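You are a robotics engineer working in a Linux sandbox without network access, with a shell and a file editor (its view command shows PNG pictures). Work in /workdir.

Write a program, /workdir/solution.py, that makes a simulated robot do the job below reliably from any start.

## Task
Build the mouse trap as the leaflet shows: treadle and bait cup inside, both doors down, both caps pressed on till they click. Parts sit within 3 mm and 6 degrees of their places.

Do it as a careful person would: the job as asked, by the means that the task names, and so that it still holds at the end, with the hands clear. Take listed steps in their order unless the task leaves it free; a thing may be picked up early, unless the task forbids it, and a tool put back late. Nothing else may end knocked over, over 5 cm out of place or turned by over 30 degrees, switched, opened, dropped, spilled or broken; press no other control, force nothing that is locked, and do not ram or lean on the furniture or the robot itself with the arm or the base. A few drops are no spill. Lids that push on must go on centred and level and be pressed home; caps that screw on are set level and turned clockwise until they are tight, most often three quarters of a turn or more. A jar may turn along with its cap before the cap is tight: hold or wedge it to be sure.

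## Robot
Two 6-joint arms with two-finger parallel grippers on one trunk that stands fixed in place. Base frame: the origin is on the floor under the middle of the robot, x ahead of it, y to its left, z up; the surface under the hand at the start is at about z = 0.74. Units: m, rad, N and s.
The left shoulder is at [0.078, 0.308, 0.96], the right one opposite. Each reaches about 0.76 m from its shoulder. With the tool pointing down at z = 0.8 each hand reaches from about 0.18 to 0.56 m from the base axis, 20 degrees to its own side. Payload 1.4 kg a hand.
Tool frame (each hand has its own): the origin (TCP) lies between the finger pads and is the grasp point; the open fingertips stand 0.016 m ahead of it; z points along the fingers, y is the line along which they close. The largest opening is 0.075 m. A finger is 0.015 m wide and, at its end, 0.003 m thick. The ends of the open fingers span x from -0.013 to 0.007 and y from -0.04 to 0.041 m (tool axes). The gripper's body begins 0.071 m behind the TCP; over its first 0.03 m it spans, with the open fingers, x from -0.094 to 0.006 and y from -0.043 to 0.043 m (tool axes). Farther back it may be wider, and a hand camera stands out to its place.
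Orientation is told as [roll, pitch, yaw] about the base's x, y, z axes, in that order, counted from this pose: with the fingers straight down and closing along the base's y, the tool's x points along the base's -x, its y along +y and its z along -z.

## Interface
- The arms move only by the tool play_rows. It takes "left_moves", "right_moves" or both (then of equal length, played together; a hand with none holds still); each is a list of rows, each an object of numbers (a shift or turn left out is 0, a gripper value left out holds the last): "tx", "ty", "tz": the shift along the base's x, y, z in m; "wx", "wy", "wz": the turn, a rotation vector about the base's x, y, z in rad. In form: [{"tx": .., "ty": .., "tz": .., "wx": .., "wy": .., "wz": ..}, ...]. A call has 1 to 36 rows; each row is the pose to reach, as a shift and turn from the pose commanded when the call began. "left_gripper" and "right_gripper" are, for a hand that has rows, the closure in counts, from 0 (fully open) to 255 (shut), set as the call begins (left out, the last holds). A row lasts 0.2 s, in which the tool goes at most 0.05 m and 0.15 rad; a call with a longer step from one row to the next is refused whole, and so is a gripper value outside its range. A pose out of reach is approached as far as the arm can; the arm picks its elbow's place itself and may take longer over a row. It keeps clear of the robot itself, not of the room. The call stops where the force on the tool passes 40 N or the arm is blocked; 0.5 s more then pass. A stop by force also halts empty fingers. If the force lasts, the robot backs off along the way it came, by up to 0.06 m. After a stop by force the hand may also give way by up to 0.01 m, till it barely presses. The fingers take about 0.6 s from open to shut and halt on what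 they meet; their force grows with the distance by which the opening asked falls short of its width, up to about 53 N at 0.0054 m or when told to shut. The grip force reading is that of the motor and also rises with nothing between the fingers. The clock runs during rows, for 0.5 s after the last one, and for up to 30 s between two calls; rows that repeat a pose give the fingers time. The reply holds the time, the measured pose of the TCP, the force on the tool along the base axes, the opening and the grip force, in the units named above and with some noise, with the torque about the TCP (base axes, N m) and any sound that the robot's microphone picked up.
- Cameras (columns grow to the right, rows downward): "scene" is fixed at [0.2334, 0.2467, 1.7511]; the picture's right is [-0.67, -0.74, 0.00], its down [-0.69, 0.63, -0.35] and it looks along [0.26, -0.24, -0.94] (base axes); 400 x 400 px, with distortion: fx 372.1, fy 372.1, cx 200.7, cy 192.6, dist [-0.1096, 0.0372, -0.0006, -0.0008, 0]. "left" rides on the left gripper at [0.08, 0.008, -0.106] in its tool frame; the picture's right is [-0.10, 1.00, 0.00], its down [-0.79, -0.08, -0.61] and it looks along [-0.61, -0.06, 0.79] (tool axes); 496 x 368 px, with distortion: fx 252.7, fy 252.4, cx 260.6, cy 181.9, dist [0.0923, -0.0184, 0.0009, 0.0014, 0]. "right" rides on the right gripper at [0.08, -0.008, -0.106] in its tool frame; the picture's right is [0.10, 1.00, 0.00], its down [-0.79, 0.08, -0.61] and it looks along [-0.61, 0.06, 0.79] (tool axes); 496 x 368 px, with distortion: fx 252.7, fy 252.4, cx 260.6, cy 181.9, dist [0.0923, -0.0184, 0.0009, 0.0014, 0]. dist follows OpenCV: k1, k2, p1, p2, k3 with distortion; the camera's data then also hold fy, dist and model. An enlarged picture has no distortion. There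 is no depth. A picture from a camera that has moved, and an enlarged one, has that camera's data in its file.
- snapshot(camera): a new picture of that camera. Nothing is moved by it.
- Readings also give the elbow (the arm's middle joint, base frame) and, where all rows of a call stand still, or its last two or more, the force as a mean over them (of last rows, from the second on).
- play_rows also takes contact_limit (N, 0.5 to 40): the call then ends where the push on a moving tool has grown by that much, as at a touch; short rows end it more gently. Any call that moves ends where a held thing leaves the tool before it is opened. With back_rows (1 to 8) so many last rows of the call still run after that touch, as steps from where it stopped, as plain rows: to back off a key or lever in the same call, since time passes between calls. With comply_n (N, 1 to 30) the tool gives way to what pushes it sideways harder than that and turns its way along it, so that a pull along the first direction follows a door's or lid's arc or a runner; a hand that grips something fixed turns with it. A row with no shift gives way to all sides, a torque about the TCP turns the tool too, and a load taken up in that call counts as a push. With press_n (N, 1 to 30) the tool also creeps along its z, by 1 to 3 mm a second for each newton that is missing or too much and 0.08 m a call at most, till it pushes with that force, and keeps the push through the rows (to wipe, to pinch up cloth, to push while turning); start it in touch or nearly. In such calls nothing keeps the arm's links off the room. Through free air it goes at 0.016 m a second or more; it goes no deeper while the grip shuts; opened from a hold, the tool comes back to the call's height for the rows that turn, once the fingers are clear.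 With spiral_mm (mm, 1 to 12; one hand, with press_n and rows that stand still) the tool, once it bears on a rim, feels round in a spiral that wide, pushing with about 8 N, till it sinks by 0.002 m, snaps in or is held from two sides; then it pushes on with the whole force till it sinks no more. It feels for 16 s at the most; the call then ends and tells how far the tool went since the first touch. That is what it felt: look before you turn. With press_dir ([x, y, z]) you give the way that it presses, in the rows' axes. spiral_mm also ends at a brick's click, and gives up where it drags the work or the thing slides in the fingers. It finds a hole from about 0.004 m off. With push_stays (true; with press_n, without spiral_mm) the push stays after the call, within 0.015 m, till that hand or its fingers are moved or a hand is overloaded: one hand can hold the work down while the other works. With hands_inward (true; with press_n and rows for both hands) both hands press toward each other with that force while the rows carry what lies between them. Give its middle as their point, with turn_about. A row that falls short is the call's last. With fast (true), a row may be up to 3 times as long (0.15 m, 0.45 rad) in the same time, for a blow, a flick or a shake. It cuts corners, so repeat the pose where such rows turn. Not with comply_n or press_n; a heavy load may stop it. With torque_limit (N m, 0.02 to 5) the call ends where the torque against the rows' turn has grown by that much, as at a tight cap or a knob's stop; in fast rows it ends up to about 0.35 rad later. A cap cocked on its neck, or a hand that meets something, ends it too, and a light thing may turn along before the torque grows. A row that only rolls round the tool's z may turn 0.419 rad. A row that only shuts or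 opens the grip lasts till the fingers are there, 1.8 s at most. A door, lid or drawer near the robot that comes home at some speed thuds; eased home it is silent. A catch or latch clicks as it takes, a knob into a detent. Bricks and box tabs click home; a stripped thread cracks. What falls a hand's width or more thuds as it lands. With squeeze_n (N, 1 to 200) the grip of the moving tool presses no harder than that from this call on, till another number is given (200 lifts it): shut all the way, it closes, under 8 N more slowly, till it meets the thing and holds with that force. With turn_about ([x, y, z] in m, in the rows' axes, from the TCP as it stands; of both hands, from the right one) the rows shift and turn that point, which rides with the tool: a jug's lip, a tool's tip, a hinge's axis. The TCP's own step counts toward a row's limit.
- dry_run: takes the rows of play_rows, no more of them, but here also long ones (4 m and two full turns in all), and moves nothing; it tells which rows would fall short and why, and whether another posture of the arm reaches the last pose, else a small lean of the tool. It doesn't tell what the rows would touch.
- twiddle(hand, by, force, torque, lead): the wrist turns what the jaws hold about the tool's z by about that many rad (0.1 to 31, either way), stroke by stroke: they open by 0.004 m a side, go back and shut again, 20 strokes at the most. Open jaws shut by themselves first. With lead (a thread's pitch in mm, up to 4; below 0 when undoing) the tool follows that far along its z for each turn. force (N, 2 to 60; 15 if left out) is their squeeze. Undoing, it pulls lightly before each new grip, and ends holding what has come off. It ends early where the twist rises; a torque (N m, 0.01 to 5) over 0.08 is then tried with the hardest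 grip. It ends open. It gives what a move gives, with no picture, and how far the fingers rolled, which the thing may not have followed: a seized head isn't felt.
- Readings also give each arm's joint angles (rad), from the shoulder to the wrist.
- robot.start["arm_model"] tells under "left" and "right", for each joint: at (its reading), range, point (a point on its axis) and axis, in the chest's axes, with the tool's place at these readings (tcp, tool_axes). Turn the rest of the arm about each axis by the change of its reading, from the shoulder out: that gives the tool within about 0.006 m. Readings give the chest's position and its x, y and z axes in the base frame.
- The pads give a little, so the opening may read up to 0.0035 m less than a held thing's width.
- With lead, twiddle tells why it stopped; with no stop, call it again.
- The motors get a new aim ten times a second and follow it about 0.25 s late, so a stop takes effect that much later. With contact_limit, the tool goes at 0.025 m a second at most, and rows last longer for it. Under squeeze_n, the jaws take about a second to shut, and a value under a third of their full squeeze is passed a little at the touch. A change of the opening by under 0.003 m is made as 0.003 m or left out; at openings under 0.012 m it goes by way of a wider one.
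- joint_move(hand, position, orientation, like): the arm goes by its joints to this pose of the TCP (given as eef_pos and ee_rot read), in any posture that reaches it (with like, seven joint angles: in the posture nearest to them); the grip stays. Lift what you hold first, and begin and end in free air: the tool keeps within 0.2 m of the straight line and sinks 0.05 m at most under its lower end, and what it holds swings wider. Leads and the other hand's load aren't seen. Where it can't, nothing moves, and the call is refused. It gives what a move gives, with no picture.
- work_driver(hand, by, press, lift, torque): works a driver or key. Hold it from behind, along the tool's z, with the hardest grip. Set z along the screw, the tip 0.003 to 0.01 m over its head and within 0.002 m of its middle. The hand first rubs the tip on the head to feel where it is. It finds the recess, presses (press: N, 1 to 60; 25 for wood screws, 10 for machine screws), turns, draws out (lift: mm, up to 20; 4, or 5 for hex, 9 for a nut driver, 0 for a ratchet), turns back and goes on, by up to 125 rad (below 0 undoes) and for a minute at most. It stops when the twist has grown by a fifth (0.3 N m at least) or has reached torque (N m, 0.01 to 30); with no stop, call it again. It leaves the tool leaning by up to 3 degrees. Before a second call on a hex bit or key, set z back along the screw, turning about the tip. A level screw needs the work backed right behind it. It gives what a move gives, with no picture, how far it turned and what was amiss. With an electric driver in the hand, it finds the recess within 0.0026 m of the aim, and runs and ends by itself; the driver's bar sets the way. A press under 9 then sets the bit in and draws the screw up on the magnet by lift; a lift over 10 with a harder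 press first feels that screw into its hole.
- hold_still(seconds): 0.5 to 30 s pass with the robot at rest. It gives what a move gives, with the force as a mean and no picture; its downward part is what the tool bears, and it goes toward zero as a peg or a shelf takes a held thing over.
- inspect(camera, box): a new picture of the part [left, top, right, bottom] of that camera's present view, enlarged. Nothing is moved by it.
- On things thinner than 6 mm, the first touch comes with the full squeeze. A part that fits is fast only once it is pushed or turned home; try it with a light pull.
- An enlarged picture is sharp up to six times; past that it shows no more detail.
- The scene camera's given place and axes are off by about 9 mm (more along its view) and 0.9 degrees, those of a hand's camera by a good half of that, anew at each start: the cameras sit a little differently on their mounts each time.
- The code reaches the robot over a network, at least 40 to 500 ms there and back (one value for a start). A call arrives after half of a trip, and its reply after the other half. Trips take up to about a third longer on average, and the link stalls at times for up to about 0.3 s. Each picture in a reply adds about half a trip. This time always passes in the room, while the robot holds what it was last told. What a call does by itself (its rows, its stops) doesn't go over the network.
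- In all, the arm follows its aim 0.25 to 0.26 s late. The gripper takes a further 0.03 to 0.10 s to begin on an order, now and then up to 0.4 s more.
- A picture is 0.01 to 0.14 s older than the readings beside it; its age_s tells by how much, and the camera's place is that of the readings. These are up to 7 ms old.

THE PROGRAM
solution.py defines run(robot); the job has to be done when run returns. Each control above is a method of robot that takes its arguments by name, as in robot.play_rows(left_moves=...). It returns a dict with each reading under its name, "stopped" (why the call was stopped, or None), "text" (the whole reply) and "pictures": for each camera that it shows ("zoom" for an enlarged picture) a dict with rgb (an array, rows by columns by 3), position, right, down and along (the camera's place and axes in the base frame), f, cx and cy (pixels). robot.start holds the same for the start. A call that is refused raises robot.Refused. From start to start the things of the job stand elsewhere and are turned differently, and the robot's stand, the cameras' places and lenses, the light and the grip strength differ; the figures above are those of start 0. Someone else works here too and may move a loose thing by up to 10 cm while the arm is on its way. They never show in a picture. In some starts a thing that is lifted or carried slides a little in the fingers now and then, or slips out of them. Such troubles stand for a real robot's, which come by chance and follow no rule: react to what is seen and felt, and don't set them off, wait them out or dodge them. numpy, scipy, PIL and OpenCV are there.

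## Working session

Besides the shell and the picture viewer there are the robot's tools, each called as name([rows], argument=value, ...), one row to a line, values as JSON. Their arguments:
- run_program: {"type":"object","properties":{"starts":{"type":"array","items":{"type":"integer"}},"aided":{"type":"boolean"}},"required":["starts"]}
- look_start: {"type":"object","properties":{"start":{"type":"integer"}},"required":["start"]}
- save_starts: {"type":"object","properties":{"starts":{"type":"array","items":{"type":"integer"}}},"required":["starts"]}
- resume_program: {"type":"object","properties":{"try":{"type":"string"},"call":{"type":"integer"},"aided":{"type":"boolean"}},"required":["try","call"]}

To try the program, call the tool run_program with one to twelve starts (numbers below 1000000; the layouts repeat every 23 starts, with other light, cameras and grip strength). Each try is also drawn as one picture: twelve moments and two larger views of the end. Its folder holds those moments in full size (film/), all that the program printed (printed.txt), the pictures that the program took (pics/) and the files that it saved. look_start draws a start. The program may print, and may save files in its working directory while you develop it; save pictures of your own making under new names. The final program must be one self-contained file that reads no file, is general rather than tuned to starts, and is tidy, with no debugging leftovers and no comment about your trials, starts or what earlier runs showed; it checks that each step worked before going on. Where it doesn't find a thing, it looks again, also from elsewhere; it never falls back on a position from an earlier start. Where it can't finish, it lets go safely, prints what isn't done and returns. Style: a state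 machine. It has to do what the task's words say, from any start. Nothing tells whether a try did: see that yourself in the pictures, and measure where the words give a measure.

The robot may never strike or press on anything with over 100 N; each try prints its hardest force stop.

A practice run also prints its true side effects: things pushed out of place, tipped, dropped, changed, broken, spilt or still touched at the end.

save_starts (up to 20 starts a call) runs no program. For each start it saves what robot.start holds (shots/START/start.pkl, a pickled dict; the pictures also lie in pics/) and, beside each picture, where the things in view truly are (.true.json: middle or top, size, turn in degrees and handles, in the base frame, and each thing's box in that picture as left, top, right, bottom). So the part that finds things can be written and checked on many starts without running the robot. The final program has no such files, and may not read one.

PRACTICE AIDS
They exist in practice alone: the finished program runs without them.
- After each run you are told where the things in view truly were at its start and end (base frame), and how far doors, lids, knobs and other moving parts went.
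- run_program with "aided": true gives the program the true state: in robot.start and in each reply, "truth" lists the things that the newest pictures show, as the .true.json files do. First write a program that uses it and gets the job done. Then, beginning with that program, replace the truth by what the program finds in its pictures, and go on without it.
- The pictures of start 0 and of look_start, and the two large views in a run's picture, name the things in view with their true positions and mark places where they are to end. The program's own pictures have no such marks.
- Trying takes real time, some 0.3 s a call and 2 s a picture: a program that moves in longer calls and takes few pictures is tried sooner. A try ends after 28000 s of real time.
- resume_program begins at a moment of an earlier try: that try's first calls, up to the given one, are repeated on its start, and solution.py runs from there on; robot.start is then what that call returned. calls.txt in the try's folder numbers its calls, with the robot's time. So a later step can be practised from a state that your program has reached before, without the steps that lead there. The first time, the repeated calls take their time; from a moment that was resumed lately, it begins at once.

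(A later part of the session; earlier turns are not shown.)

```bash
cd /workdir; cat src/d_rig.py src/i_eyes.py
```

```text
# ---------------------------------------------------------------- calibration

def camera_mount(name):
    s = SIDE[name]
    u, _, vt = np.linalg.svd([[-0.0975 * s, -0.787, -0.6092], [0.9952, -0.0771 * s, -0.0596 * s], [0, -0.6121, 0.7908]])
    return pose(u @ vt, (0.08, 0.008 * s, -0.106))


class Calibration:
    """A Kalman filter over each arm's joint offsets, sag and camera mount, the scene camera and the board."""
    ARM, SCENE, BOARD = {"left": 0, "right": 18}, slice(36, 42), slice(42, 48)
    PLAY = np.array([2.5, 1.5, 1.5, 2.0, 2.0, 2.0]) * 1e-3

    def __init__(self, scene):
        arm = np.r_[[0.04] * 6, 0, 0.002, 0.003, 0.006, 0.015, 0, 4 * MM, 4 * MM, 6 * MM, [0.5 * DEG] * 3]
        self.P = np.diag(np.r_[arm, arm, 7 * MM, 7 * MM, 12 * MM, [0.8 * DEG] * 3, np.zeros(6)] ** 2)
        self.x = np.zeros(48)
        self.x[[7, 8, 9, 10]] = self.x[[25, 26, 27, 28]] = 0.001, 0.003, 0.008, 0.025
        self.given = {"scene": scene, "board": np.eye(4), **{name: camera_mount(name) for name in SIDE}}

    def offsets(self, name):
        return self.x[self.ARM[name]:][:6]

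    def error(self, name, q):
        return self.offsets(name) + self.x[self.ARM[name]:][6:12] * gravity_load(name, q)

    def mount(self, name):
        return self.given[name] @ exp6(self.x[self.ARM[name]:][12:18])

    def scene(self):
        return self.given["scene"] @ exp6(self.x[self.SCENE])

    def board(self):
        return self.given["board"] @ exp6(self.x[self.BOARD])

    def set_board(self, T, doubt):
        self.given["board"] = T
        self.x[self.BOARD] = self.P[self.BOARD] = self.P[:, self.BOARD] = 0
        self.loosen_board(doubt)

    def loosen_board(self, doubt):
        self.P[self.BOARD, self.BOARD] += np.diag(np.array([1, 1, 0, 0, 0, 8]) * doubt) ** 2

    def expect(self, measure, name=None):
        """A pose that follows from the state, how it changes with the state, and its covariance."""
        T, J = measure(), np.zeros((6, 48))
        for k in np.flatnonzero(np.diag(self.P)):
            self.x[k] += 1e-6
            D = inv(T) @ measure()
            self.x[k] -= 1e-6
            J[:, k] = D[[0, 1, 2, 2, 0, 1], [3, 3, 3, 1, 2, 0]] / 1e-6
        S = J @ self.P @ J.T + np.linalg.inv(belief(0.15, 0.05))
        if name:
            play = J[:, self.ARM[name]:][:, :6] * self.PLAY
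            S += play @ play.T
        return T, J, S

    def absorb(self, expected, match):
        """Takes in a fit that was made with the expected pose and covariance as its prior."""
        T, J, S = expected
        gain = self.P @ J.T @ np.linalg.inv(S)
        self.x += gain @ log6(inv(T) @ match.T)
        self.P -= gain @ (S - np.linalg.inv(match.information)) @ gain.T
        self.P = (self.P + self.P.T) / 2


# ---------------------------------------------------------------- one arm

OPEN, STEP = 75 * MM, 4.5 * MM
PAD = shift(-1.5 * MM, 0, 8 * MM)
REST = np.array([0, -0.5, 2.1, 1.25, np.pi / 2, 0])
STIFFNESS = np.array([400, 450, 300, 40, 40, 40])


def in_fingers(hold, mm, degrees):
    """Prior for a held thing: the pads fix it, but for a shift in their plane and a turn in it."""
    to_pad = carried(inv(PAD) @ hold)
    return to_pad.T @ belief((mm, 0.3, mm), (0.8, degrees, 0.8)) @ to_pad


class Trouble(Exception):
    """Something keeps the present step from going on."""


class Hand:
    """An arm with its gripper and camera.

    q is the joint angles as read, and aim is where the joints come to rest, on average, under the present command.
    load is the thing in the fingers, hold its pose in the tool frame, and held the mean and prior for measuring that.
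    heard is what the microphone has picked up since the load was taken.
    """

    def __init__(self, robot, name, calibration):
        self.robot, self.name, self.calibration = robot, name, calibration
        self.lens = View(robot.start["pictures"][name])
        self.load = self.hold = self.held = self.gripped = None
        self.heard = ""
        self.read(robot.start)
        self.aim, self.looks = self.joints(), 0

    def read(self, reply):
        self.q = np.delete(reply[self.name + "_joint angles"], 2)
        self.width = reply[self.name + "_width"]
        self.heard += str(reply.get("heard", ""))

    def dropped(self):
        return bool(self.load) and self.width < self.gripped / 2

    def bodies(self):
        """The gripper and its load, each as shape and pose in the tool frame."""
        return [(gripper_shape(self.width), np.eye(4))] + ([(self.load.shape, self.hold)] if self.load else [])

    def joints(self):
        return self.q + self.calibration.error(self.name, self.q)

    def tool(self):
        return forward(self.name, self.joints())

    def mount(self):
        return self.calibration.mount(self.name)

    def camera(self):
        return self.tool() @ self.mount()

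    def aimed(self):
        return forward(self.name, self.aim)

    def as_read(self, q):
        """The tool pose that the robot reads when its joints truly stand at q."""
        return forward(self.name, q - self.calibration.error(self.name, q - self.calibration.error(self.name, q)))

    def allows(self, q):
        return within_limits(q, 0.1, 0.75) & within_limits(q - self.calibration.offsets(self.name), 0.1, 0.6)

    def strain(self, T):
        """How awkward tool poses are for this arm; infinite where it cannot take them."""
        q = inverse(self.name, T)
        cost = ((np.maximum(1.3 - q[..., 2], 0) / 0.55) ** 2 + 0.5 * (q[..., 3] / 1.45) ** 8
                + 0.5 * (q[..., 4] - np.pi / 2) ** 2 + 0.7 * (q[..., 5] / 1.95) ** 6)
        return np.where(self.allows(q) & (T[..., 2, 2] < -0.3), cost, np.inf)

    def sees_foot(self, grip):
        """Whether the foot of a thing that is held by this grip is in the camera's view."""
        return self.lens.shows(self.lens.pixels(inv(grip.G @ self.mount())[:3, 3]), 20)

    def sees_little(self, thing, tool, load, hold):
        """From 0 to 1, how far the camera falls short of a good view of a thing, past a load, from this tool pose."""
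        back = inv(self.mount())
        edges = outline(self.lens, thing.shape, back @ inv(tool) @ thing.T, [(load.shape, back @ hold, MM)])[0]
        return max(1 - len(edges) / 120, 0)

    def solve(self, T):
        q = inverse(self.name, T)
        if not within_limits(q - self.calibration.offsets(self.name), 0.02, 0.48):
            raise Trouble("a pose is out of reach")
        return q

    def play(self, aims, **options):
        """Aims at these joint angles, one row for each; tells whether all rows were played."""
        for k in range(0, len(aims), 36):
            start, rows = self.as_read(self.aim), []
            for T in map(self.as_read, aims[k:k + 36]):
                step = np.r_[T[:3, 3] - start[:3, 3], Rotation.from_matrix(T[:3, :3] @ start[:3, :3].T).as_rotvec()]
                rows.append(dict(zip(("tx", "ty", "tz", "wx", "wy", "wz"), step.tolist())))
            reply = self.robot.play_rows(**{self.name + "_moves": rows}, **options)
            self.read(reply)
            whole = not reply["stopped"] and "as far as the arm can" not in reply["text"]
            self.aim = aims[k:k + 36][-1] if whole else self.joints()
            if self.dropped():
                raise Trouble(f"the {self.load.kind.name} has slipped out of the fingers")
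            if not whole:
                return False
        return True

    def steps(self, way, stride, start=None):
        """The way through these joint angles, cut into rows that go no farther than stride."""
        if not np.isfinite(way).all():
            raise Trouble("a pose is out of reach")
        rows = [self.aim if start is None else start]
        for q in way:
            poses = forward(self.name, np.linspace(rows[-1], q, 7))
            longest = max(max(d / stride, a / min(0.12, 5 * stride)) for d, a in map(gap, poses, poses[1:]))
            rows += list(np.linspace(rows[-1], q, int(6 * longest) + 2)[1:])
        return rows[1:]

    def go(self, rows):
        if not self.play(rows):
            raise Trouble("the arm was stopped")

    def travel(self, way, stride):
        self.aim, self.looks = self.joints(), 0
        self.go(self.steps(way, stride))

    def rise(self, height, onward=()):
        """Goes slowly straight up, then briskly along the onward joint angles."""
        heights = np.linspace(0, max(height, MM), int(max(height, 0) / (10 * MM)) + 2)[1:]
        rows = self.steps([inverse(self.name, shift(z=z) @ self.aimed()) for z in heights], 0.006)
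        self.go(rows + self.steps(onward, 0.02, rows[-1]))

    def settle(self, T, via=()):
        """Comes to T from a little above, each joint always from the same side, so that friction acts alike."""
        if len(via):
            self.aim, self.looks = self.joints(), 0
        q = self.solve(T)
        up = 3 * (q - inverse(self.name, shift(z=-5 * MM) @ T))
        back = np.where(np.abs(up) > 0.016, up, np.where(up < -0.003, -0.016, 0.016))
        self.go(self.steps([*via, q + back], 0.015) + [q + back * k / 3 for k in (3, 2, 1, 0)])

    def reckon(self, moved, free=True):
        """Takes in a look that showed the work moved by so much. In free air it also tells where the arm rests."""
        aim = moved @ self.aimed()
        if free:
            self.looks = 1 if gap(aim, self.tool())[0] > 3 * MM else min(self.looks + 1, 3)
            aim = blend(aim, self.tool(), 1 / self.looks)
        q = inverse(self.name, aim)
        self.aim = q if np.isfinite(q).all() else self.joints()

    def descend(self, T):
        """Goes straight down onto T in short steps till something holds it up; returns how far above T it ends."""
        height = max(self.aimed()[2, 3] - T[2, 3], 0)
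        for z in np.linspace(height, 0, int(height / STEP) + 2):
            rows = self.steps([self.solve(shift(z=z) @ T)], STEP)
            if not self.play(rows + rows[-1:]) or self.tool()[2, 3] - T[2, 3] - z > STEP:
                break
        return self.tool()[2, 3] - T[2, 3]

    def glide(self, T):
        self.go(self.steps([self.solve(blend(self.aimed(), T, share)) for share in (0.33, 0.67, 1, 1)], STEP))

    def feel(self, way):
        """Keeps up the present push and slides along this direction and against it, till the hand sinks."""
        start, level = self.aimed(), self.tool()[2, 3]
        for distance in 3, 5, 7, 0, -3, -5, -7:
            self.glide(shift(*distance * MM * way) @ start)
            if self.tool()[2, 3] < level - 2 * MM:
                break

    def press(self, T, force):
        """Pushes straight down from tool pose T: each joint is aimed past it by what its spring then has to bear."""
        q = self.solve(T)
        heights = (forward(self.name, np.vstack([q, q + 1e-5 * np.eye(6)])) @ PAD)[:, 2, 3]
        rows = self.steps([q - force * (heights[1:] - heights[0]) / 1e-5 / STIFFNESS], 0.003)
        return self.play(rows + rows[-1:] * 2)

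    def relax(self):
        """Takes back the part of the command that only presses on something."""
        self.play(self.steps([self.joints()], 0.003))

    def grip(self, width, squeeze=200):
        counts = round(255 * (1 - np.clip(width, 0, OPEN) / OPEN))
        self.play([self.aim] * 7, squeeze_n=squeeze, **{self.name + "_gripper": counts})

    def take(self, thing, hold):
        self.load, self.gripped, self.heard, thing.stand, thing.quality = thing, self.width, "", None, 0.0
        self.trust(hold, 1.2, 0.7)

    def trust(self, hold, mm, degrees):
        self.hold, self.held = hold, (hold, in_fingers(hold, mm, degrees))

    def picture(self, points=None, margin=0):
        """A picture that frames these world points with a margin in pixels, or else the whole view."""
        size = self.lens.size
        middle, span = size / 2, size
        if points is not None:
            uv = np.clip(self.lens.pixels(apply(inv(self.camera()), points)), 0, size)
            span = size * np.clip(((np.ptp(uv, axis=0) + 2 * margin) / size).max(), 0.42, 1)
            middle = np.clip((uv.min(0) + uv.max(0)) / 2, span / 2, size - span / 2)
        box = np.r_[middle - span / 2, middle + span / 2].round().astype(int).tolist()
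        return View(self.robot.inspect(camera=self.name, box=box)["pictures"]["zoom"])


# ---------------------------------------------------------------- looking

def best_of(matches):
    return max(matches, key=lambda match: match.quality * min(1, match.count / 12))


def track(views, shape, T, prior, screens, reach, widths=FINE):
    """The better of the fits from the expected pose and from the likeliest place within reach of it."""
    view = views[0]
    offset, _ = slide(view, shape, T, min(reach * view.f / max(apply(T, shape.middle)[2], 0.1), 150), screens,
                      2.0 if widths is FINE else 3.0)
    starts = [T] + [swung(view, shape, T, offset)] * bool(np.linalg.norm(offset) > 2)
    return best_of([fit(views, shape, start, prior, screens, widths, T) for start in starts])


def track_part(view, kind, T, prior, screens, reach):
    """Tracks a loose part, and makes sure that the fit is not one that only looks alike."""
    if kind is TUNNEL:
        return Weave(view, kind.shape, T, screens).fit(T, prior, screens)
    match = track([view], kind.shape, T, prior, screens, reach)
    if kind is TREADLE and (other := fit([view], kind.shape, match.T @ HALF_TURN, prior, screens)).quality > match.quality + 0.03:
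        return other
    return match


class Eyes:
    """Keeps the world and the calibration in step with what the cameras show."""

    def __init__(self, robot, world, hands, calibration):
        self.robot, self.world, self.hands, self.calibration = robot, world, hands, calibration

    def sharp_view(self, camera):
        """All that a camera shows, enlarged, and the plain picture of it."""
        whole = self.robot.snapshot(camera=camera)["pictures"][camera]
        size = np.tile(whole["rgb"].shape[1::-1], 2)
        boxes = [(size * [x, y, x + 6, y + 6] // 16).tolist() for y in (0, 5, 10) for x in (0, 5, 10)]
        return stitched(whole, [self.robot.inspect(camera=camera, box=box)["pictures"]["zoom"] for box in boxes]), whole

    def scene_view(self):
        (view, whole), camera = self.sharp_view("scene"), self.calibration.scene()
        self.world.table.take_in(View(whole), camera)
        view.blind |= silhouette(view, FRAME.shape.corners[:1], inv(camera))
        for hand in self.hands:
            blind_arm(view, camera, hand.name, hand.joints())
        return view, camera

    def hand_view(self, hand, sharp=False):
        view = self.sharp_view(hand.name)[0] if sharp else hand.picture()
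        fingers = silhouette(view, gripper_shape(hand.width, False).corners, inv(hand.mount()))
        view.blind |= cv2.dilate(fingers, np.ones((11, 11)))
        return view, hand.camera()

    def screens(self, hand, *skip):
        """All that may hide something from the hand's camera."""
        back = inv(hand.camera())
        if hand.load:
            hand.load.T = hand.tool() @ hand.hold
        return [(gripper_shape(hand.width, False), inv(hand.mount()), MM)] + [
            (thing.shape, back @ thing.T, 0.5 * MM) for thing in self.world.things[1:] if thing not in skip]

    def find_leaflet(self, view, camera):
        world = self.world
        T = Sight(view, camera, world.table).search(LEAFLET)
        if T is not None:
            world.things = [thing for thing in world.things if thing.kind is not LEAFLET]
            world.add(LEAFLET, T)

    def find_board(self, view, camera):
        """Finds the board, with all that is built on it, in a view of the scene camera; tells whether it is found."""
        world, calibration, board = self.world, self.calibration, self.world.board
        kind = Kind("board", board.shape if board else BOARD.shape, 1, BOARD.look, rest=BOARD_TOP)
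        T = Sight(view, camera, world.table, world.of(LEAFLET)).search(kind)
        if T is None:
            return False
        if board:
            T = min((T, T @ HALF_TURN), key=lambda T: gap(T, board.T)[1])
        if not board or gap(T, board.T)[0] > 8 * MM or gap(T, board.T)[1] > 4 * DEG:
            calibration.set_board(BOARD.levelled(T), 0.05)
            expected = calibration.expect(lambda: inv(calibration.scene()) @ calibration.board())
            calibration.absorb(expected, fit([view], kind.shape, expected[0], np.linalg.inv(expected[2])))
            world.board = board or world.add(BOARD, T)
            world.board.T = calibration.board()
        return True

    def settle_flip(self, hand):
        """Makes sure from near by which end of the bare board is which."""
        board = self.world.board
        view, T = hand.picture(apply(board.T, board.shape.hull), 20), inv(hand.camera()) @ board.T
        same, flipped = (fit([view], board.shape, T @ R, belief(2, 1), self.screens(hand, board)) for R in (np.eye(4), HALF_TURN))
        if flipped.quality > same.quality + 0.03:
            board.T = board.T @ HALF_TURN
            self.calibration.set_board(board.T, 3 * MM)

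    def audit(self, view, camera, things):
        """Forgets those of the things in whose place the bare table shows."""
        sight = Sight(view, camera, self.world.table, self.world.of(LEAFLET, BOARD))
        for thing in things:
            if sight.bare(thing):
                self.world.miss(thing)

    def take_stock(self, view, camera):
        """Searches a view for the parts that are missing."""
        world = self.world
        sight = Sight(view, camera, world.table, world.of(LEAFLET, BOARD, *PARTS) + world.ghosts)
        for kind in PARTS:
            while kind in world.missing() and (T := sight.search(kind)) is not None:
                sight.cover(kind.shape, world.add(kind, kind.levelled(T)).T)
            for rack in world.of(RACK) if kind is DOOR else ():
                sight.cover(rack.shape, rack.T)

    def close_sight(self, hand, kind):
        """A sharp sight for finding a fallen part, which may lie on the board, next to its like."""
        world = self.world
        self.measure_board(hand, [hand.picture()])
        twins = [Thing(kind, world.board.T @ T) for seat, T in world.built.items() if seat.kind is kind]
        return Sight(*self.hand_view(hand, True), world.table, world.of(LEAFLET, *PARTS) + twins, [world.board])

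    def measure_fingers(self, hand):
        """Learns from the fingers in the picture how the camera sits on the hand; tells whether they are seen."""
        shape = finger_outline(hand.width)
        view = hand.picture(apply(hand.tool(), shape.points), 30)
        expected = T, _, S = self.calibration.expect(lambda: inv(hand.mount()))
        starts = [shift(z=depth * MM) @ T for depth in (0, -6, 6, -12, 12, -18, 18)]
        starts = [glided(view, shape, start, slide(view, shape, start, 60)[0], Z) for start in starts]
        match = best_of([fit([view], shape, start, np.linalg.inv(S), (), (8, 5, 3, 2, 1.2, 1), T) for start in [T] + starts])
        if match.quality > 0.65:
            self.calibration.absorb(expected, match)
        return match.quality > 0.65

    def expect_board(self, hand):
        return self.calibration.expect(lambda: inv(hand.camera()) @ self.calibration.board(), hand.name)

    def measure_board(self, hand, views, reach=0.01, learn=True):
        """The board's pose as the hand sees it, or None. Without learn the arm may be bent by a push."""
        board, screens = self.world.board, self.screens(hand, self.world.board)
        expected = T, _, S = self.expect_board(hand)
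        slack = carried(inv(T) @ inv(hand.mount()))
        slack = 0 if learn else slack @ np.linalg.inv(belief(3, 0.7)) @ slack.T
        match = track(views, board.shape, T, np.linalg.inv(S + slack), screens, reach, FINE if reach < 0.02 else COARSE)
        if match.quality < GOOD_FIT or match.count < 30:
            return None
        seen = hand.camera() @ match.T
        if learn:
            surprise = log6(inv(T) @ match.T)
            if surprise @ np.linalg.solve(S, surprise) > 40:
                self.calibration.loosen_board(np.linalg.norm(surprise[:3]) + MM)
                expected = self.expect_board(hand)
                match = fit(views, board.shape, match.T, np.linalg.inv(expected[2]), screens, mean=T)
            self.calibration.absorb(expected, match)
            board.T = self.calibration.board()
            seen = hand.camera() @ match.T
        return seen

    def measure_loose(self, hand, thing, reach=6 * MM):
        """The pose of a loose thing as the hand sees it from near by, or None."""
        kind, view = thing.kind, hand.picture(apply(thing.T, thing.shape.hull), 25)
        if kind is BOARD:
            return self.measure_board(hand, [view])
        camera = hand.camera()
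        match = track_part(view, kind, inv(camera) @ thing.T, loose(kind, thing.T, 4, 4), self.screens(hand, thing), reach)
        if match.quality < GOOD_FIT:
            return None
        self.world.move(thing, (kind.levelled if kind.stands(thing.T) else kind.at_rest)(camera @ match.T))
        return camera @ match.T

    def find_again(self, hand, thing):
        """Looks for a part in and round the place where it was last seen; tells whether it is found."""
        world, kind = self.world, thing.kind
        if not kind.stands(thing.T):
            return self.measure_loose(hand, thing, 12 * MM) is not None
        view, camera = self.hand_view(hand)
        screens, back = self.screens(hand, thing, thing.stand), inv(camera)
        known = [one for one in world.of(LEAFLET, BOARD, *PARTS) if one is not thing]
        places = [thing.T, Sight(view, camera, world.table, known).search(kind)]
        matches = [track_part(view, kind, back @ T, loose(kind, kind.levelled(T), 5, 5), screens, 8 * MM)
                   for T in places if T is not None]
        matches[0].quality += 0.05
        match = best_of(matches)
        self.audit(view, camera, [one for one in world.near(thing.T) if one is not thing])
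        if match.quality < GOOD_FIT:
            return False
        world.move(thing, kind.like(kind.levelled(camera @ match.T), thing.T))
        return self.measure_loose(hand, thing) is not None or gap(thing.T, places[0])[0] > 0.02

    def measure_held(self, hand):
        """Measures how the thing sits in the fingers, and whether it has slid in them; returns the picture."""
        thing, mount = hand.load, hand.mount()
        view = hand.picture(apply(hand.tool() @ hand.hold, thing.shape.hull), 40)
        screens, (mean, prior) = self.screens(hand, thing), hand.held
        widths = FINE[2:] if thing.quality else FINE
        match = fit([view], thing.shape, inv(mount) @ hand.hold, prior, screens, widths, inv(mount) @ mean)
        if match.quality < max(GOOD_FIT + 0.1, (thing.quality or 0.72) - 0.06):
            wide = in_fingers(hand.hold, 6, 12)
            slips = [PAD @ exp6([x * MM, 0, z * MM, 0, angle * DEG, 0]) @ inv(PAD) @ hand.hold
                     for x, z in ((0, 0), (0, 4), (0, 8), (4, 2), (-4, 2)) for angle in (0, -7, 7, -16, 16, -28, 28)]
            other = max((fit([view], thing.shape, inv(mount) @ T, wide, screens, (8, 5, 3, 1.5, 1)) for T in slips),
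                        key=lambda other: other.quality ** 2 * other.count)
            if other.quality > max(GOOD_FIT, match.quality + 0.1, match.quality * match.count / (other.count or 1)):
                match = other
                hand.trust(mount @ match.T, 1.2, 1.5)
        if match.quality > 0.3:
            hand.hold = mount @ match.T
            if not thing.quality:
                hand.trust(hand.hold, 0.5, 0.4)
        thing.quality = match.quality
        return view

    def sees_seated(self, hand, seat, local):
        """Whether the hand's camera shows that a part sits in the seat, turned as in pose local."""
        board, kind, rest = self.world.board, seat.kind, self.world.assembly(seat)
        views = [hand.picture(apply(board.T @ local, kind.shape.hull), 40), hand.picture()]
        before, board.shape = board.shape, joined([(rest, np.eye(4)), (kind.shape, local)])
        seen, board.shape = self.measure_board(hand, views), before
        if seen is None:
            return False
        T, prior = inv(hand.camera()) @ seen, belief(1.5, (1, 1, 0.5 if kind.round else 2))
        match = track(views[:1], kind.shape, T @ local, prior, self.screens(hand, board) + [(rest, T, 0)], 5 * MM)
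        return match.quality > GOOD_FIT and seat.takes(inv(T) @ match.T)
```

```bash
cd /workdir; cat src/h_plan.py
```

```text
# ---------------------------------------------------------------- planning

DETOUR, ANY_ONE, WIDEST = 2.5, -100, OPEN - 7 * MM
DRAG_STEP, DRAG_CELLS, TABLE_FRICTION = 0.02, 20, 0.7
DOOR_LYING = laid(DOOR.shape, turn(1, 86.8 * DEG) @ shift(z=-0.05))


def way_up(hand, tool, rise, height, slant):
    """Joint angles from a tool pose up by height, or None.

    Above rise the hand backs off by that share of its lean, and it may be drawn in to stay in reach.
    """
    inward, way = unit((arm_base(hand.name) - tool[:3, 3]) * [1, 1, 0]), []
    back = -slant * tool[:3, 2] * [1, 1, 0] / max(-tool[2, 2], 0.6)
    for dz in np.r_[np.linspace(0, rise, int(rise / 0.025) + 2), np.linspace(rise, height, 5)[1:]]:
        pulls = np.arange(0, 0.1 if dz > rise else 0.001, 0.005)
        q = inverse(hand.name, np.array([shift(*(pull * inward + (dz - rise) * (dz > rise) * back + dz * Z)) @ tool
                                         for pull in pulls]))
        if not hand.allows(q).any():
            return None
        way.append(q[np.argmax(hand.allows(q))])
    return way


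def rise_at(kind, seat=None):
    """How far a thing has to go straight up to be well clear of where it stands."""
    return seat.gate + 0.02 if seat else 0.04 if kind is DOOR else 0.025


def toppled(shape, T):
    """The attitude in which a thing comes to rest that is let go on the table at pose T."""
    spokes, nudges = shape.skin.mean(0) - shape.hull, turn(2, np.arange(0, 360, 5) * DEG)
    nudges = np.r_[[np.eye(4)], nudges @ turn(0, 2 * DEG) @ nudges.transpose(0, 2, 1)]
    while k := np.argmin(((nudges @ T)[:, 2, :3] @ spokes.T).max(1)):
        T = nudges[k] @ T
    return laid(shape, pose(T[:3, :3]))


def let_go(pick):
    """The attitude nearest to upright in which this hold can put a fallen thing on the table, after its cost.

    If it cannot turn the thing, that is the attitude in which it was taken. The last item is how the thing then rests.
    """
    G, shape = pick.grip.G, pick.thing.shape
    axis = G[:3, 1] * np.sign(G[:3, 1] @ np.cross(Z, G[:3, 2]))
    for degrees, above in product((0, 12, 24, 33, 50, 65, 90, 105), (0, 3 * MM)):
        attitude = shift(z=above) @ laid(shape, exp6(np.r_[0, 0, 0, degrees * DEG * axis]))
        if (attitude @ G)[2, 2] < -0.3 and clears_table(gripper_shape(pick.grip.width + 20 * MM), attitude @ G):
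            break
    else:
        degrees, attitude = 130, laid(shape, pose(pick.T[:3, :3]))
    rest = toppled(shape, attitude)
    return (degrees / 8, attitude, None) if rest[2, 2] > 0.95 else (degrees / 16 + 4 * DETOUR, attitude, rest)


def pivoting(grip, degrees):
    """How a door that is held askew by its top is swung in the fingers: its poses before and after, and the new grip."""
    sign, hinge = np.sign(grip.G[0, 2]), shift(*apply(grip.G @ PAD, 4 * MM * Z))
    start, end = (laid(DOOR.shape, shift(-sign * swing / 2 * MM) @ turn(1, -sign * (8 + swing) * DEG)) for swing in (0, degrees))
    return start, end, Grip(hinge @ turn(1, sign * degrees * DEG) @ inv(hinge) @ grip.G, grip.width)


def pivots(grip):
    return grip.G[2, 3] > 0.088 and abs(grip.G[1, 1]) > 0.95 and -0.85 < grip.G[2, 2] < -0.42


class Hold:
    """A hand holding a thing at pose T by a grip.

    opening is that of the fingers before or after. way leads up from there, straight for the first rise, and
    blockers are in it. Fingers that are hooked under the thing first have to go back to the tool pose clear.
    Where a door is swung in the fingers, swung is the hold that this leads to and onward the one in its seat.
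    Where the thing is dragged here, track lists the shifts on its way.
    """

    def __init__(self, hand, thing, grip, T, seat, opening, rise, way, blockers, clear):
        self.hand, self.thing, self.grip, self.T, self.seat, self.clear = hand, thing, grip, T, seat, clear
        self.opening, self.rise, self.way, self.upper, self.blockers = opening, rise, way, way[-4:], blockers
        self.cost = grip.cost + DETOUR * len(blockers)
        self.local = self.swung = self.onward = self.track = None


class Planner:
    """Chooses the next thing to move, as a pair of holds: where it is taken and where it is put."""

    def __init__(self, world, hands):
        self.world, self.hands = world, hands
        self.failed, self.board_moves = [], 0

    def clear_of_other(self, hand, q):
        other = next(name for name in SIDE if name != hand.name)
        return arms_apart(hand.name, q, other, self.world.parking(other))

    def strains(self, hand, kind, poses, grip, seat=None):
        """The strain of holding a thing at each pose, in each of its like turns."""
        tools = poses[..., None, :, :] @ kind.turns @ grip.G
        return np.maximum(hand.strain(tools), hand.strain(shift(z=rise_at(kind, seat)) @ tools))

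    def hidden(self, hold):
        """The share of the held thing that the hand's camera does not see, just above its place."""
        thing, T = hold.thing, shift(z=hold.seat.gate - 0.004 if hold.seat else 0.004) @ hold.T
        points = apply(T, thing.shape.points[::len(thing.shape.points) // 20 + 1])
        camera, lens = T @ hold.grip.G @ hold.hand.mount(), hold.hand.lens
        eye, hidden = camera[:3, 3], ~lens.shows(lens.pixels(apply(inv(camera), points)), 10)
        for other in self.world.things:
            if other is not thing and other.kind is not RACK and np.linalg.norm(other.T[:2, 3] - T[:2, 3]) < 0.2:
                hidden |= other.shape.hides(apply(inv(other.T), eye), apply(inv(other.T), points))
        return hidden.mean()

    def failures(self, hold):
        """How often a hold like this one has been tried in vain."""
        gaps = [gap(one.T @ one.grip.G, hold.T @ hold.grip.G) for one in self.failed if one.hand is hold.hand]
        return sum(distance < 0.02 and angle < 0.15 for distance, angle in gaps)

    def hold_at(self, hand, thing, grip, T, seat):
        """The hold on the thing at just this pose; None if it is out of reach or something fixed is in the way."""
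        world, kind, tool, rise = self.world, thing.kind, T @ grip.G, rise_at(thing.kind, seat)
        if seat and not hand.sees_foot(grip):
            return None
        least, clear = snug(thing.shape, grip, tuple(T[2, :3].round(2))), None
        if least > WIDEST and T[2, 2] > 0.9 and grip not in kind.grips:
            least, clear, rise = snug(thing.shape, grip, tuple(-grip.G[:3, 2])), shift(z=-0.03), rise + 0.03
        if least > WIDEST:
            return None
        if not seat and not kind.stands(T) and lowest(thing.shape, T) > TABLE_Z + 0.008:
            rise += 0.06 if kind in (DOOR, TUNNEL) else 0.02
        opening = np.clip(least + (19 if kind.stands(T) else 10) * MM, 13 * MM, OPEN) if grip.width else 0
        gripper, movable = gripper_shape(opening), set(world.of(*PARTS)) - set(world.of(DOOR))
        bodies = [(gripper, np.eye(4))] + [(gripper, clear)] * (clear is not None)
        height = max(rise + 0.01, SAFE_Z - min(lowest(gripper, tool), lowest(thing.shape, T)))
        found, margin = [], 0 if kind.stands(T) else -MM
        for slant in (0.7, 0, 1.3):
            way = way_up(hand, tool, rise, height, slant)
            if way is None or not self.clear_of_other(hand, np.array(way)):
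                continue
            hit = {one for q in way for one in world.in_way(hand.name, q, bodies, [thing], margin)}
            if grip.width:
                tools = forward(hand.name, np.array(way[:1] * (grip.after is not grip) + way[-4:]))
                hit.update(world.grazed(thing, T, tools @ inv(grip.after.G)))
            if hit <= movable:
                blockers = [one for one in world.things if one in hit]
                found.append(Hold(hand, thing, grip, T, seat, opening, rise, way, blockers, clear))
                found[-1].local = inv(world.board.T) @ T
                if not hit:
                    break
        return min(found, key=lambda hold: hold.cost, default=None)

    def hold(self, hand, thing, grip, T, seat=None):
        """The best hold with this hand and grip on the thing at pose T or a like one, or None."""
        strains, best = self.strains(hand, thing.kind, T, grip, seat), None
        for k in np.argsort(strains)[:12]:
            if strains[k] + grip.cost >= (best.cost - 0.1 if best else np.inf):
                break
            hold = self.hold_at(hand, thing, grip, T @ thing.kind.turns[k], seat)
            if hold:
                hold.cost += strains[k] + 3 * self.hidden(hold) + 1.5 * self.failures(hold)
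                if seat:
                    hold.cost += 2 * hand.sees_little(self.world.board, shift(z=hold.rise) @ hold.T @ grip.G, thing, inv(grip.G))
                best = hold if not best or hold.cost < best.cost else best
        return best

    def holds(self, thing, T, seat=None, slack=2.2, more=()):
        """The holds on the thing at pose T, by its own grips or more, that are within slack of the best, best first."""
        tries = [(self.strains(hand, thing.kind, T, grip, seat).min() + grip.cost, hand, grip)
                 for hand in self.hands for grip in dict.fromkeys([*thing.kind.grips, *more])
                 if not seat or grip.after is grip]
        found, best = [], np.inf
        for least, hand, grip in sorted(tries, key=lambda one: one[0]):
            if least >= best + slack:
                break
            hold = self.hold(hand, thing, grip, T, seat)
            if hold:
                found, best = found + [hold], min(best, hold.cost)
        return sorted(found, key=lambda hold: hold.cost)

    def viewpoints(self, hand, points, count, other):
        """Postures in which the hand's camera sees the points above the fingers, near by and unlike each other."""
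        q = np.random.default_rng(0).uniform((-0.8, -0.6, 0.9, -0.3, 1.0, -1.6), (1.5, 1.2, 2.6, 1.4, 2.15, 1.6), (40000, 6))
        tools = forward(hand.name, q)
        cameras = tools @ hand.mount()
        C = (points - cameras[:, None, :3, 3]) @ cameras[:, :3, :3]
        uv = hand.lens.pixels(C)
        good = (hand.lens.shows(uv, 25).all(1) & (uv[..., 1].mean(1) < hand.lens.centre[1] - 25)
                & (tools[:, 2, 3] > SAFE_Z + 0.08) & (tools[:, 2, 2] < -0.6))
        q, distance, novelty = q[good], np.linalg.norm(C[good].mean(1), axis=1), np.full(good.sum(), 1.5)
        while count and np.isfinite(novelty).any():
            k = np.argmax(novelty - 3 * distance)
            novelty[k] = -np.inf
            if (not self.world.in_way(hand.name, q[k], BARE_HAND, margin=0.05)
                    and self.world.route(hand, hand.joints(), q[k], other) is not None):
                yield q[k]
                count, novelty = count - 1, np.minimum(novelty, np.linalg.norm((q - q[k]) * [1.5, 1, 1, 1, 1.5, 0.6], axis=1))

    def spots(self, yaws):
        """Poses on the floor under all of the table."""
        x, y, yaw = np.meshgrid(np.arange(0.2, 0.72, 0.025), np.arange(-0.6, 0.6, 0.025), yaws)
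        poses = turn(2, yaw.ravel())
        poses[:, :2, 3] = np.c_[x.ravel(), y.ravel()]
        return poses[np.minimum(*self.world.table.inside(poses[:, :3, 3])) > 0.04]

    def set_down(self, picks, onward=(), reserved=(), attitude=None, rest=None):
        """The best of the picks with a hold on a free spot from which one of the onward holds can follow.

        The thing is let go as it rests, or in the given attitude, from which it tips to rest: upright, if not given.
        """
        thing, best = picks[0].thing, (np.inf, None, None)
        kind, world, picks, onward = thing.kind, self.world, picks[:8], (onward or picks)[:8 if rest is None else 16]
        folds = kind.folds if attitude is None and kind is not DOOR else 1
        if rest is None:
            rest = DOOR_LYING if kind is DOOR else shift(z=kind.rest)
        spots = self.spots(np.arange(0, 360 / folds, 30) * DEG)
        room = world.room(kind.shape, spots @ rest, [one for one in world.things + list(reserved) if one is not thing])
        spots, room = spots[room > 0.025], room[room > 0.025]
        crowd = 12 * np.maximum(0.11 - room, 0) + 1.5 * np.linalg.norm(spots[:, :2, 3] - thing.T[:2, 3], axis=1)
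        puts, rests = spots @ (rest if attitude is None else attitude), spots @ rest
        there, on = (np.array([hold.cost + self.strains(hold.hand, kind, poses, hold.grip.after).min(1)
                               + hold.grip.after.cost for hold in holds]) for holds, poses in ((picks, puts), (onward, rests)))
        estimates = crowd + there.min(0) + on.min(0)
        for n in np.argsort(estimates)[:200]:
            if estimates[n] >= best[0] - 0.2:
                break
            pick, last = picks[np.argmin(there[:, n])], onward[np.argmin(on[:, n])]
            place = self.hold(pick.hand, thing, pick.grip.after, puts[n])
            again = place and not place.blockers and self.hold(last.hand, thing, last.grip.after, rests[n])
            if again:
                best = min(best, (crowd[n] + pick.cost + place.cost + again.cost + last.cost, pick, place),
                           key=lambda option: option[0])
        return best

    def pinchers(self, thing, rest):
        """Holds, whatever the reach, that could take a thing which lies in this attitude."""
        return [Hold(hand, thing, grip, rest, None, 0, 0, [], [], None) for grip in pinched(thing.kind, rest)
                for hand in self.hands if snug(thing.shape, grip, tuple(rest[2, :3].round(2))) < WIDEST]

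    def stand_up(self, picks, onward=(), reserved=()):
        """Like set_down, for a fallen thing. If one grip cannot get it upright, it is laid ready for one that can."""
        options = [(np.inf, None, None)]
        for (turning, attitude, rest), pick in sorted(zip(map(let_go, picks), picks), key=lambda one: one[0][0] + one[1].cost):
            if sum(bool(option[1]) for option in options) < 2:
                pinchers = [] if rest is None else self.pinchers(pick.thing, rest)
                for hold in pinchers:
                    hold.cost += let_go(hold)[0]
                cost, pick, place = self.set_down([pick], sorted(pinchers, key=lambda hold: hold.cost) or onward, reserved,
                                                  attitude, rest)
                options.append((cost + turning, pick, place))
        return min(options, key=lambda option: option[0])

    def pivot(self, pick, seat):
        """Like set_down, for a door that is swung in the fingers on its way to the seat."""
        hand, thing, world = pick.hand, pick.thing, self.world
        for degrees in 44, 30, 18:
            start, end, grip = pivoting(pick.grip, degrees)
            if onward := self.hold(hand, thing, grip, world.board.T @ seat.T, seat):
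                break
        else:
            return np.inf, None, None
        spots = self.spots(np.arange(0, 360, 15) * DEG)
        room = world.room(thing.shape, spots @ end, [one for one in world.things if one is not thing])
        costs = (hand.strain(spots @ start @ pick.grip.G) + hand.strain(spots @ end @ grip.G) + 12 * np.maximum(0.11 - room, 0)
                 + 1.5 * np.linalg.norm(spots[:, :2, 3] - thing.T[:2, 3], axis=1) + np.where(room > 0.025, 0, np.inf))
        for n in np.argsort(costs)[:150]:
            swung = np.isfinite(costs[n]) and self.hold_at(hand, thing, grip, spots[n] @ end, None)
            place = swung and not swung.blockers and self.hold_at(hand, thing, pick.grip, spots[n] @ start, None)
            if place and not place.blockers:
                place.swung, place.onward = swung, onward
                return pick.cost + costs[n] + onward.cost, pick, place
        return np.inf, None, None

    def door_detours(self, picks, seat):
        """Moves for a door that cannot go straight to the seat: it is swung in the fingers, or first laid down for that."""
        thing, onward = picks[0].thing, []
        swings = (self.pivot(pick, seat) for pick in picks if pivots(pick.grip))
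        options = list(islice((option for option in swings if option[1]), 2))
        if options:
            return options
        for again in self.pinchers(thing, DOOR_LYING):
            if place := pivots(again.grip) and self.pivot(again, seat)[2]:
                again.cost += place.onward.cost
                onward.append(again)
        picks = [pick for pick in picks if abs(pick.grip.G[1, 1]) > 0.9 and (DOOR_LYING @ pick.grip.G)[2, 2] ** 2 > 0.4]
        if not picks or not onward:
            return []
        cost, pick, place = self.set_down(picks, sorted(onward, key=lambda hold: hold.cost))
        return [(cost + DETOUR, pick, place)]

    def tracks(self, pick):
        """Yields the cells of a grid to which this hold can drag its thing, the nearest first, each with the way there."""
        world, hand, thing, tool = self.world, pick.hand, pick.thing, pick.T @ pick.grip.G
        tip = fingertip(tool)
        lever = TABLE_FRICTION * (tip[2] - TABLE_Z)
        steps = [step for step in sorted(product((-1, 0, 1), repeat=2), key=np.linalg.norm)[1:] if thing.fallen()
                 or (np.abs(apply(inv(pick.T), tip + lever * np.r_[unit(step), 0])[:2]) < thing.shape.high[:2]).all()]
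        bodies, ways, queue = [(gripper_shape(0), np.eye(4))], {(0, 0): []}, deque([(0, 0)])
        while queue:
            last = queue.popleft()
            for cell in ((last[0] + dx, last[1] + dy) for dx, dy in steps):
                if cell not in ways and np.abs(cell).max() <= DRAG_CELLS:
                    moved = shift(*np.multiply(cell, DRAG_STEP))
                    ways[cell], q, T = ways[last] + [moved], inverse(hand.name, moved @ tool), moved @ pick.T
                    margin = min(2 * len(ways[cell]) - 3, 5) * MM
                    if (hand.allows(q) and np.min(world.table.inside(apply(T, thing.shape.hull))) > 2 * margin
                            and all(apart(thing.shape, T, one.shape, one.T, margin) for one in world.things if one is not thing)
                            and not world.in_way(hand.name, q, bodies, [thing], -MM) and self.clear_of_other(hand, q)):
                        queue.append(cell)
                        yield cell, ways[cell]

    def drag(self, thing):
        """Like set_down, for a thing that no grip can take: it is drawn along the table to where one can.

        A standing thing that cannot be hooked only gets a short pull, which brings it a little nearer.
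        """
        kind, span = thing.kind, range(-DRAG_CELLS, DRAG_CELLS + 1)
        poses = np.array([shift(x * DRAG_STEP, y * DRAG_STEP) for x in span for y in span]) @ thing.T
        takers = [(hand, grip) for hand in self.hands for grip in (pinched(kind, thing.T) if thing.fallen() else kind.grips)
                  if grip.cost < 1]
        ease = np.array([self.strains(hand, kind, poses, grip).min(1) + grip.cost for hand, grip in takers])
        roomy = self.world.room(kind.shape, poses, [one for one in self.world.things if one is not thing]) > 0.015

        @lru_cache(maxsize=None)
        def takeable(n):
            holds = (self.hold(takers[k][0], thing, takers[k][1], poses[n]) for k in np.argsort(ease[:, n])[:6] if ease[k, n] < 1.5)
            return roomy[n] and any(hold and not hold.blockers and hold.cost < 2 for hold in holds)

        tries = sorted(((hand.strain(thing.T @ grip.G) + grip.cost, hand, grip) for grip in touches(kind, thing.T)
                        for hand in self.hands), key=lambda one: one[0])
        picks = (self.hold_at(hand, thing, grip, thing.T, None) for cost, hand, grip in tries if np.isfinite(cost))
        for pick in islice((pick for pick in picks if pick and not pick.blockers and self.failures(pick) < 3), 120):
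            for (x, y), track in self.tracks(pick):
                if len(track) > 1 and takeable(span.index(x) * len(span) + span.index(y)):
                    track = track if thing.fallen() or pick.grip.cost < UNHOOKED else track[:2]
                    if place := self.hold_at(pick.hand, thing, pick.grip, track[-1] @ thing.T, None):
                        place.track = track
                        return 3 * DETOUR, pick, place
        return np.inf, None, None

    def cleared(self, pick, place, depth=2):
        """The move itself, or the one that first takes a loose thing out of its way."""
        for hold in (pick, place):
            if hold.blockers:
                space = Thing(Kind("hand", gripper_shape(hold.opening)), hold.T @ hold.grip.G)
                return self.aside(hold.blockers[0], [space], depth)
        return pick, place

    def aside(self, thing, reserved, depth=2):
        """A move that takes a part to a free spot, clear of the reserved things, or None."""
        picks = self.picks(thing) if depth else []
        if not picks:
            return None
        if thing.fallen():
            seat = next(seat for seat in self.world.open_seats() if seat.kind is thing.kind)
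            _, pick, place = self.stand_up(picks, self.holds(thing, self.world.board.T @ seat.T, seat), reserved)
        else:
            _, pick, place = self.set_down(picks, (), reserved)
        return pick and self.cleared(pick, place, depth - 1)

    def picks(self, thing, slack=None):
        """The holds on a thing where it is. A door cannot be stood down to be taken anew, so all of its holds count."""
        slack = slack or (np.inf if thing.kind is DOOR or thing.fallen() else 2.2)
        return self.holds(thing, thing.T, None, slack, pinched(thing.kind, thing.T) if thing.fallen() else ())

    def options(self, thing, picks, seat):
        """Moves that bring a part to the seat, or nearer to it, each as cost, pick and place."""
        kind, T = thing.kind, self.world.board.T @ seat.T
        if not picks:
            return []
        if thing.fallen() and kind is not DOOR:
            places = self.holds(thing, T, seat)
            return [self.stand_up(picks, places)] if places else []
        taken = [pick.grip for pick in picks if thing.fallen() and pick.grip.G[2, 2] < -0.85]
        places = self.holds(thing, T, seat, np.inf if kind is DOOR else 2.2, taken)
        options = [(pick.cost + place.cost, pick, place) for pick in picks for place in places
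                   if pick.hand is place.hand and pick.grip.after is place.grip]
        if kind is DOOR:
            return options or self.door_detours(picks, seat)
        if places and all(option[0] > DETOUR + 0.5 for option in options):
            cost, pick, place = self.set_down(picks, places)
            options.append((cost + DETOUR, pick, place))
        return options

    def part_move(self):
        """The next move for the present step of the leaflet, or None.

        Of two like parts, one that has fallen or lies on the board goes first, and neither is left without a way.
        """
        kind, table = self.world.open_seats()[0].kind, {}
        seats = [seat for seat in self.world.open_seats() if seat.kind is kind]
        for thing in self.world.of(kind):
            picks = self.picks(thing)
            moves = {seat: [option for option in self.options(thing, picks, seat) if option[1]] for seat in seats}
            if not any(moves.values()) and kind.tops and not thing.stand and (drag := self.drag(thing))[1]:
                moves = {seat: [drag] for seat in seats}
            table.update({(thing, seat): moves[seat] for seat in seats})
        options = []
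        for (thing, seat), moves in table.items():
            later = [move[0] for (other, place), rest in table.items() if other is not thing and place is not seat for move in rest]
            later = 0.9 * min(later + [20]) - 100 * self.world.on_board(thing) - 3 * thing.fallen()
            options += [(cost + later, pick, place) for cost, pick, place in moves]
        moves = (self.cleared(pick, place) for _, pick, place in sorted(options, key=lambda option: option[0])[:4])
        return next(filter(None, moves), None)

    def reroute(self, pick, seat):
        """Where a thing can go from the fingers as it now sits in them: into the seat, if given, or onto the table."""
        hand, thing, held = pick.hand, pick.thing, copy(pick)
        held.grip = Grip(inv(hand.hold), pick.grip.width)
        T = seat and self.world.board.T @ seat.T
        if seat and thing.kind is DOOR and pivots(held.grip) and (place := self.pivot(held, seat)[2]):
            return place
        place = seat and self.hold(hand, thing, held.grip, T, seat)
        if place and not place.blockers and (thing.kind is not TUNNEL or abs(held.grip.G[2, 1]) < 0.06):
            return place
        if thing.kind is DOOR:
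            return self.hold(hand, thing, held.grip, pick.T) or self.set_down([held])[2]
        return self.stand_up([held], self.holds(thing, T, seat) if seat else [pick])[2]

    def board_costs(self, poses):
        """An estimate of how awkward the rest of the work is with the board at each of these poses."""
        total = np.zeros(len(poses))
        for kind in GUIDE, TUNNEL, DOOR, HANDLE:
            things = self.world.of(kind)
            if not things:
                continue
            if kind is DOOR:
                picks = min(filter(None, map(self.picks, things)), key=len, default=[])
                ways = [(pick.cost, pick.hand, pick.grip) for pick in picks
                        if pick.grip.cost < 1.15 and pick.hand.sees_foot(pick.grip)]
            else:
                starts = np.array([thing.T for thing in things])
                ways = [(min(self.strains(hand, kind, starts, grip).min(1).mean() + grip.cost, DETOUR + 1), hand, grip)
                        for hand in self.hands for grip in kind.grips if grip.after is grip and grip.cost < 1.15]
            for seat in self.world.open_seats():
                if seat.kind is kind:
                    total += np.min([np.full(len(poses), 12.0)] + [
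                        cost + 1.5 * (self.strains(hand, kind, poses @ seat.T, grip, seat).min(1) + grip.cost)
                        for cost, hand, grip in ways], axis=0)
        return total

    def board_move(self, worth):
        """A move that brings the board to a place that is better by more than worth, or makes room there."""
        world, board = self.world, self.world.board
        now = self.board_costs(board.T[None])[0] - worth
        if now < 0 or self.board_moves > 2:
            return None
        spots = self.spots(yaw_of(board.T) + np.arange(-90, 91, 15) * DEG) @ shift(z=BOARD.rest)
        spots = spots[np.hypot(spots[:, 0, 3], spots[:, 1, 3]) < 0.58]
        spots = spots[world.room(board.shape, spots, world.of(FRAME, RACK, LEAFLET)) > 0.02]
        costs = (self.board_costs(spots) + 3 * np.linalg.norm(spots[:, :2, 3] - board.T[:2, 3], axis=1)
                 + np.array([abs(yaw_of(inv(board.T) @ T)) for T in spots]))
        spots, costs, loose = spots[costs < now], costs[costs < now], world.of(*PARTS)
        room = np.array([world.room(board.shape, spots, [thing]) for thing in loose])
        costs += np.where(room < 0.014, DETOUR, 15 * np.maximum(0.035 - room, 0)).sum(0)
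        picks = self.holds(board, board.T, None, 1.2) if (costs < now).any() else []
        for n in np.argsort(costs)[:40 if picks else 0]:
            if costs[n] >= now:
                break
            usable = [(pick.cost + self.strains(pick.hand, BOARD, spots[n], pick.grip)[0], pick)
                      for pick in picks]
            for cost, pick in sorted(usable, key=lambda option: option[0])[:3]:
                place = self.hold(pick.hand, board, pick.grip, spots[n])
                if place:
                    crowding = [thing for thing, distance in zip(loose, room[:, n]) if distance < 0.014] or self.shut_in(spots[n])
                    move = self.aside(crowding[0], [Thing(TRAP, spots[n])]) if crowding else self.cleared(pick, place)
                    if move:
                        return move
        return None

    def shut_in(self, T):
        """The parts of the last steps that the hands can take now, but could not with the trap standing at pose T."""
        world, trap = self.world, Thing(TRAP, T)
        world.things.append(trap)
        things = [thing for thing in world.of(TUNNEL, HANDLE, CAP) if not self.picks(thing, ANY_ONE)]
        world.things.remove(trap)
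        return [thing for thing in things if self.picks(thing, ANY_ONE)]

    def early_move(self):
        """A move that takes a later part aside which lies on the board, or which the trap would keep the hands from."""
        world = self.world
        awkward = [*filter(world.on_board, world.of(GUIDE, CUP, TUNNEL, HANDLE, CAP)), *self.shut_in(world.board.T)]
        moves = (self.aside(thing, [Thing(TRAP, world.board.T)]) for thing in awkward if thing.kind is not world.open_seats()[0].kind)
        return next(filter(None, moves), None)

    def room_move(self):
        """A move that takes a loose part away from the neighbourhood of one that is shut in."""
        world, kind = self.world, self.world.open_seats()[0].kind
        moves = (self.aside(other, [Thing(TRAP, flat(*thing.T[:2, 3], TABLE_Z, yaw)) for yaw in (0, 1, 2)])
                 for thing in world.of(kind) for other in world.near(thing.T) if other.kind not in (kind, DOOR))
        return next(filter(None, moves), None)

    def next_move(self):
        first = not self.world.built and not any(map(self.world.on_board, self.world.of(*PARTS))) and self.board_move(DETOUR)
        return first or self.early_move() or self.part_move() or self.board_move(0.5) or self.room_move()
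```

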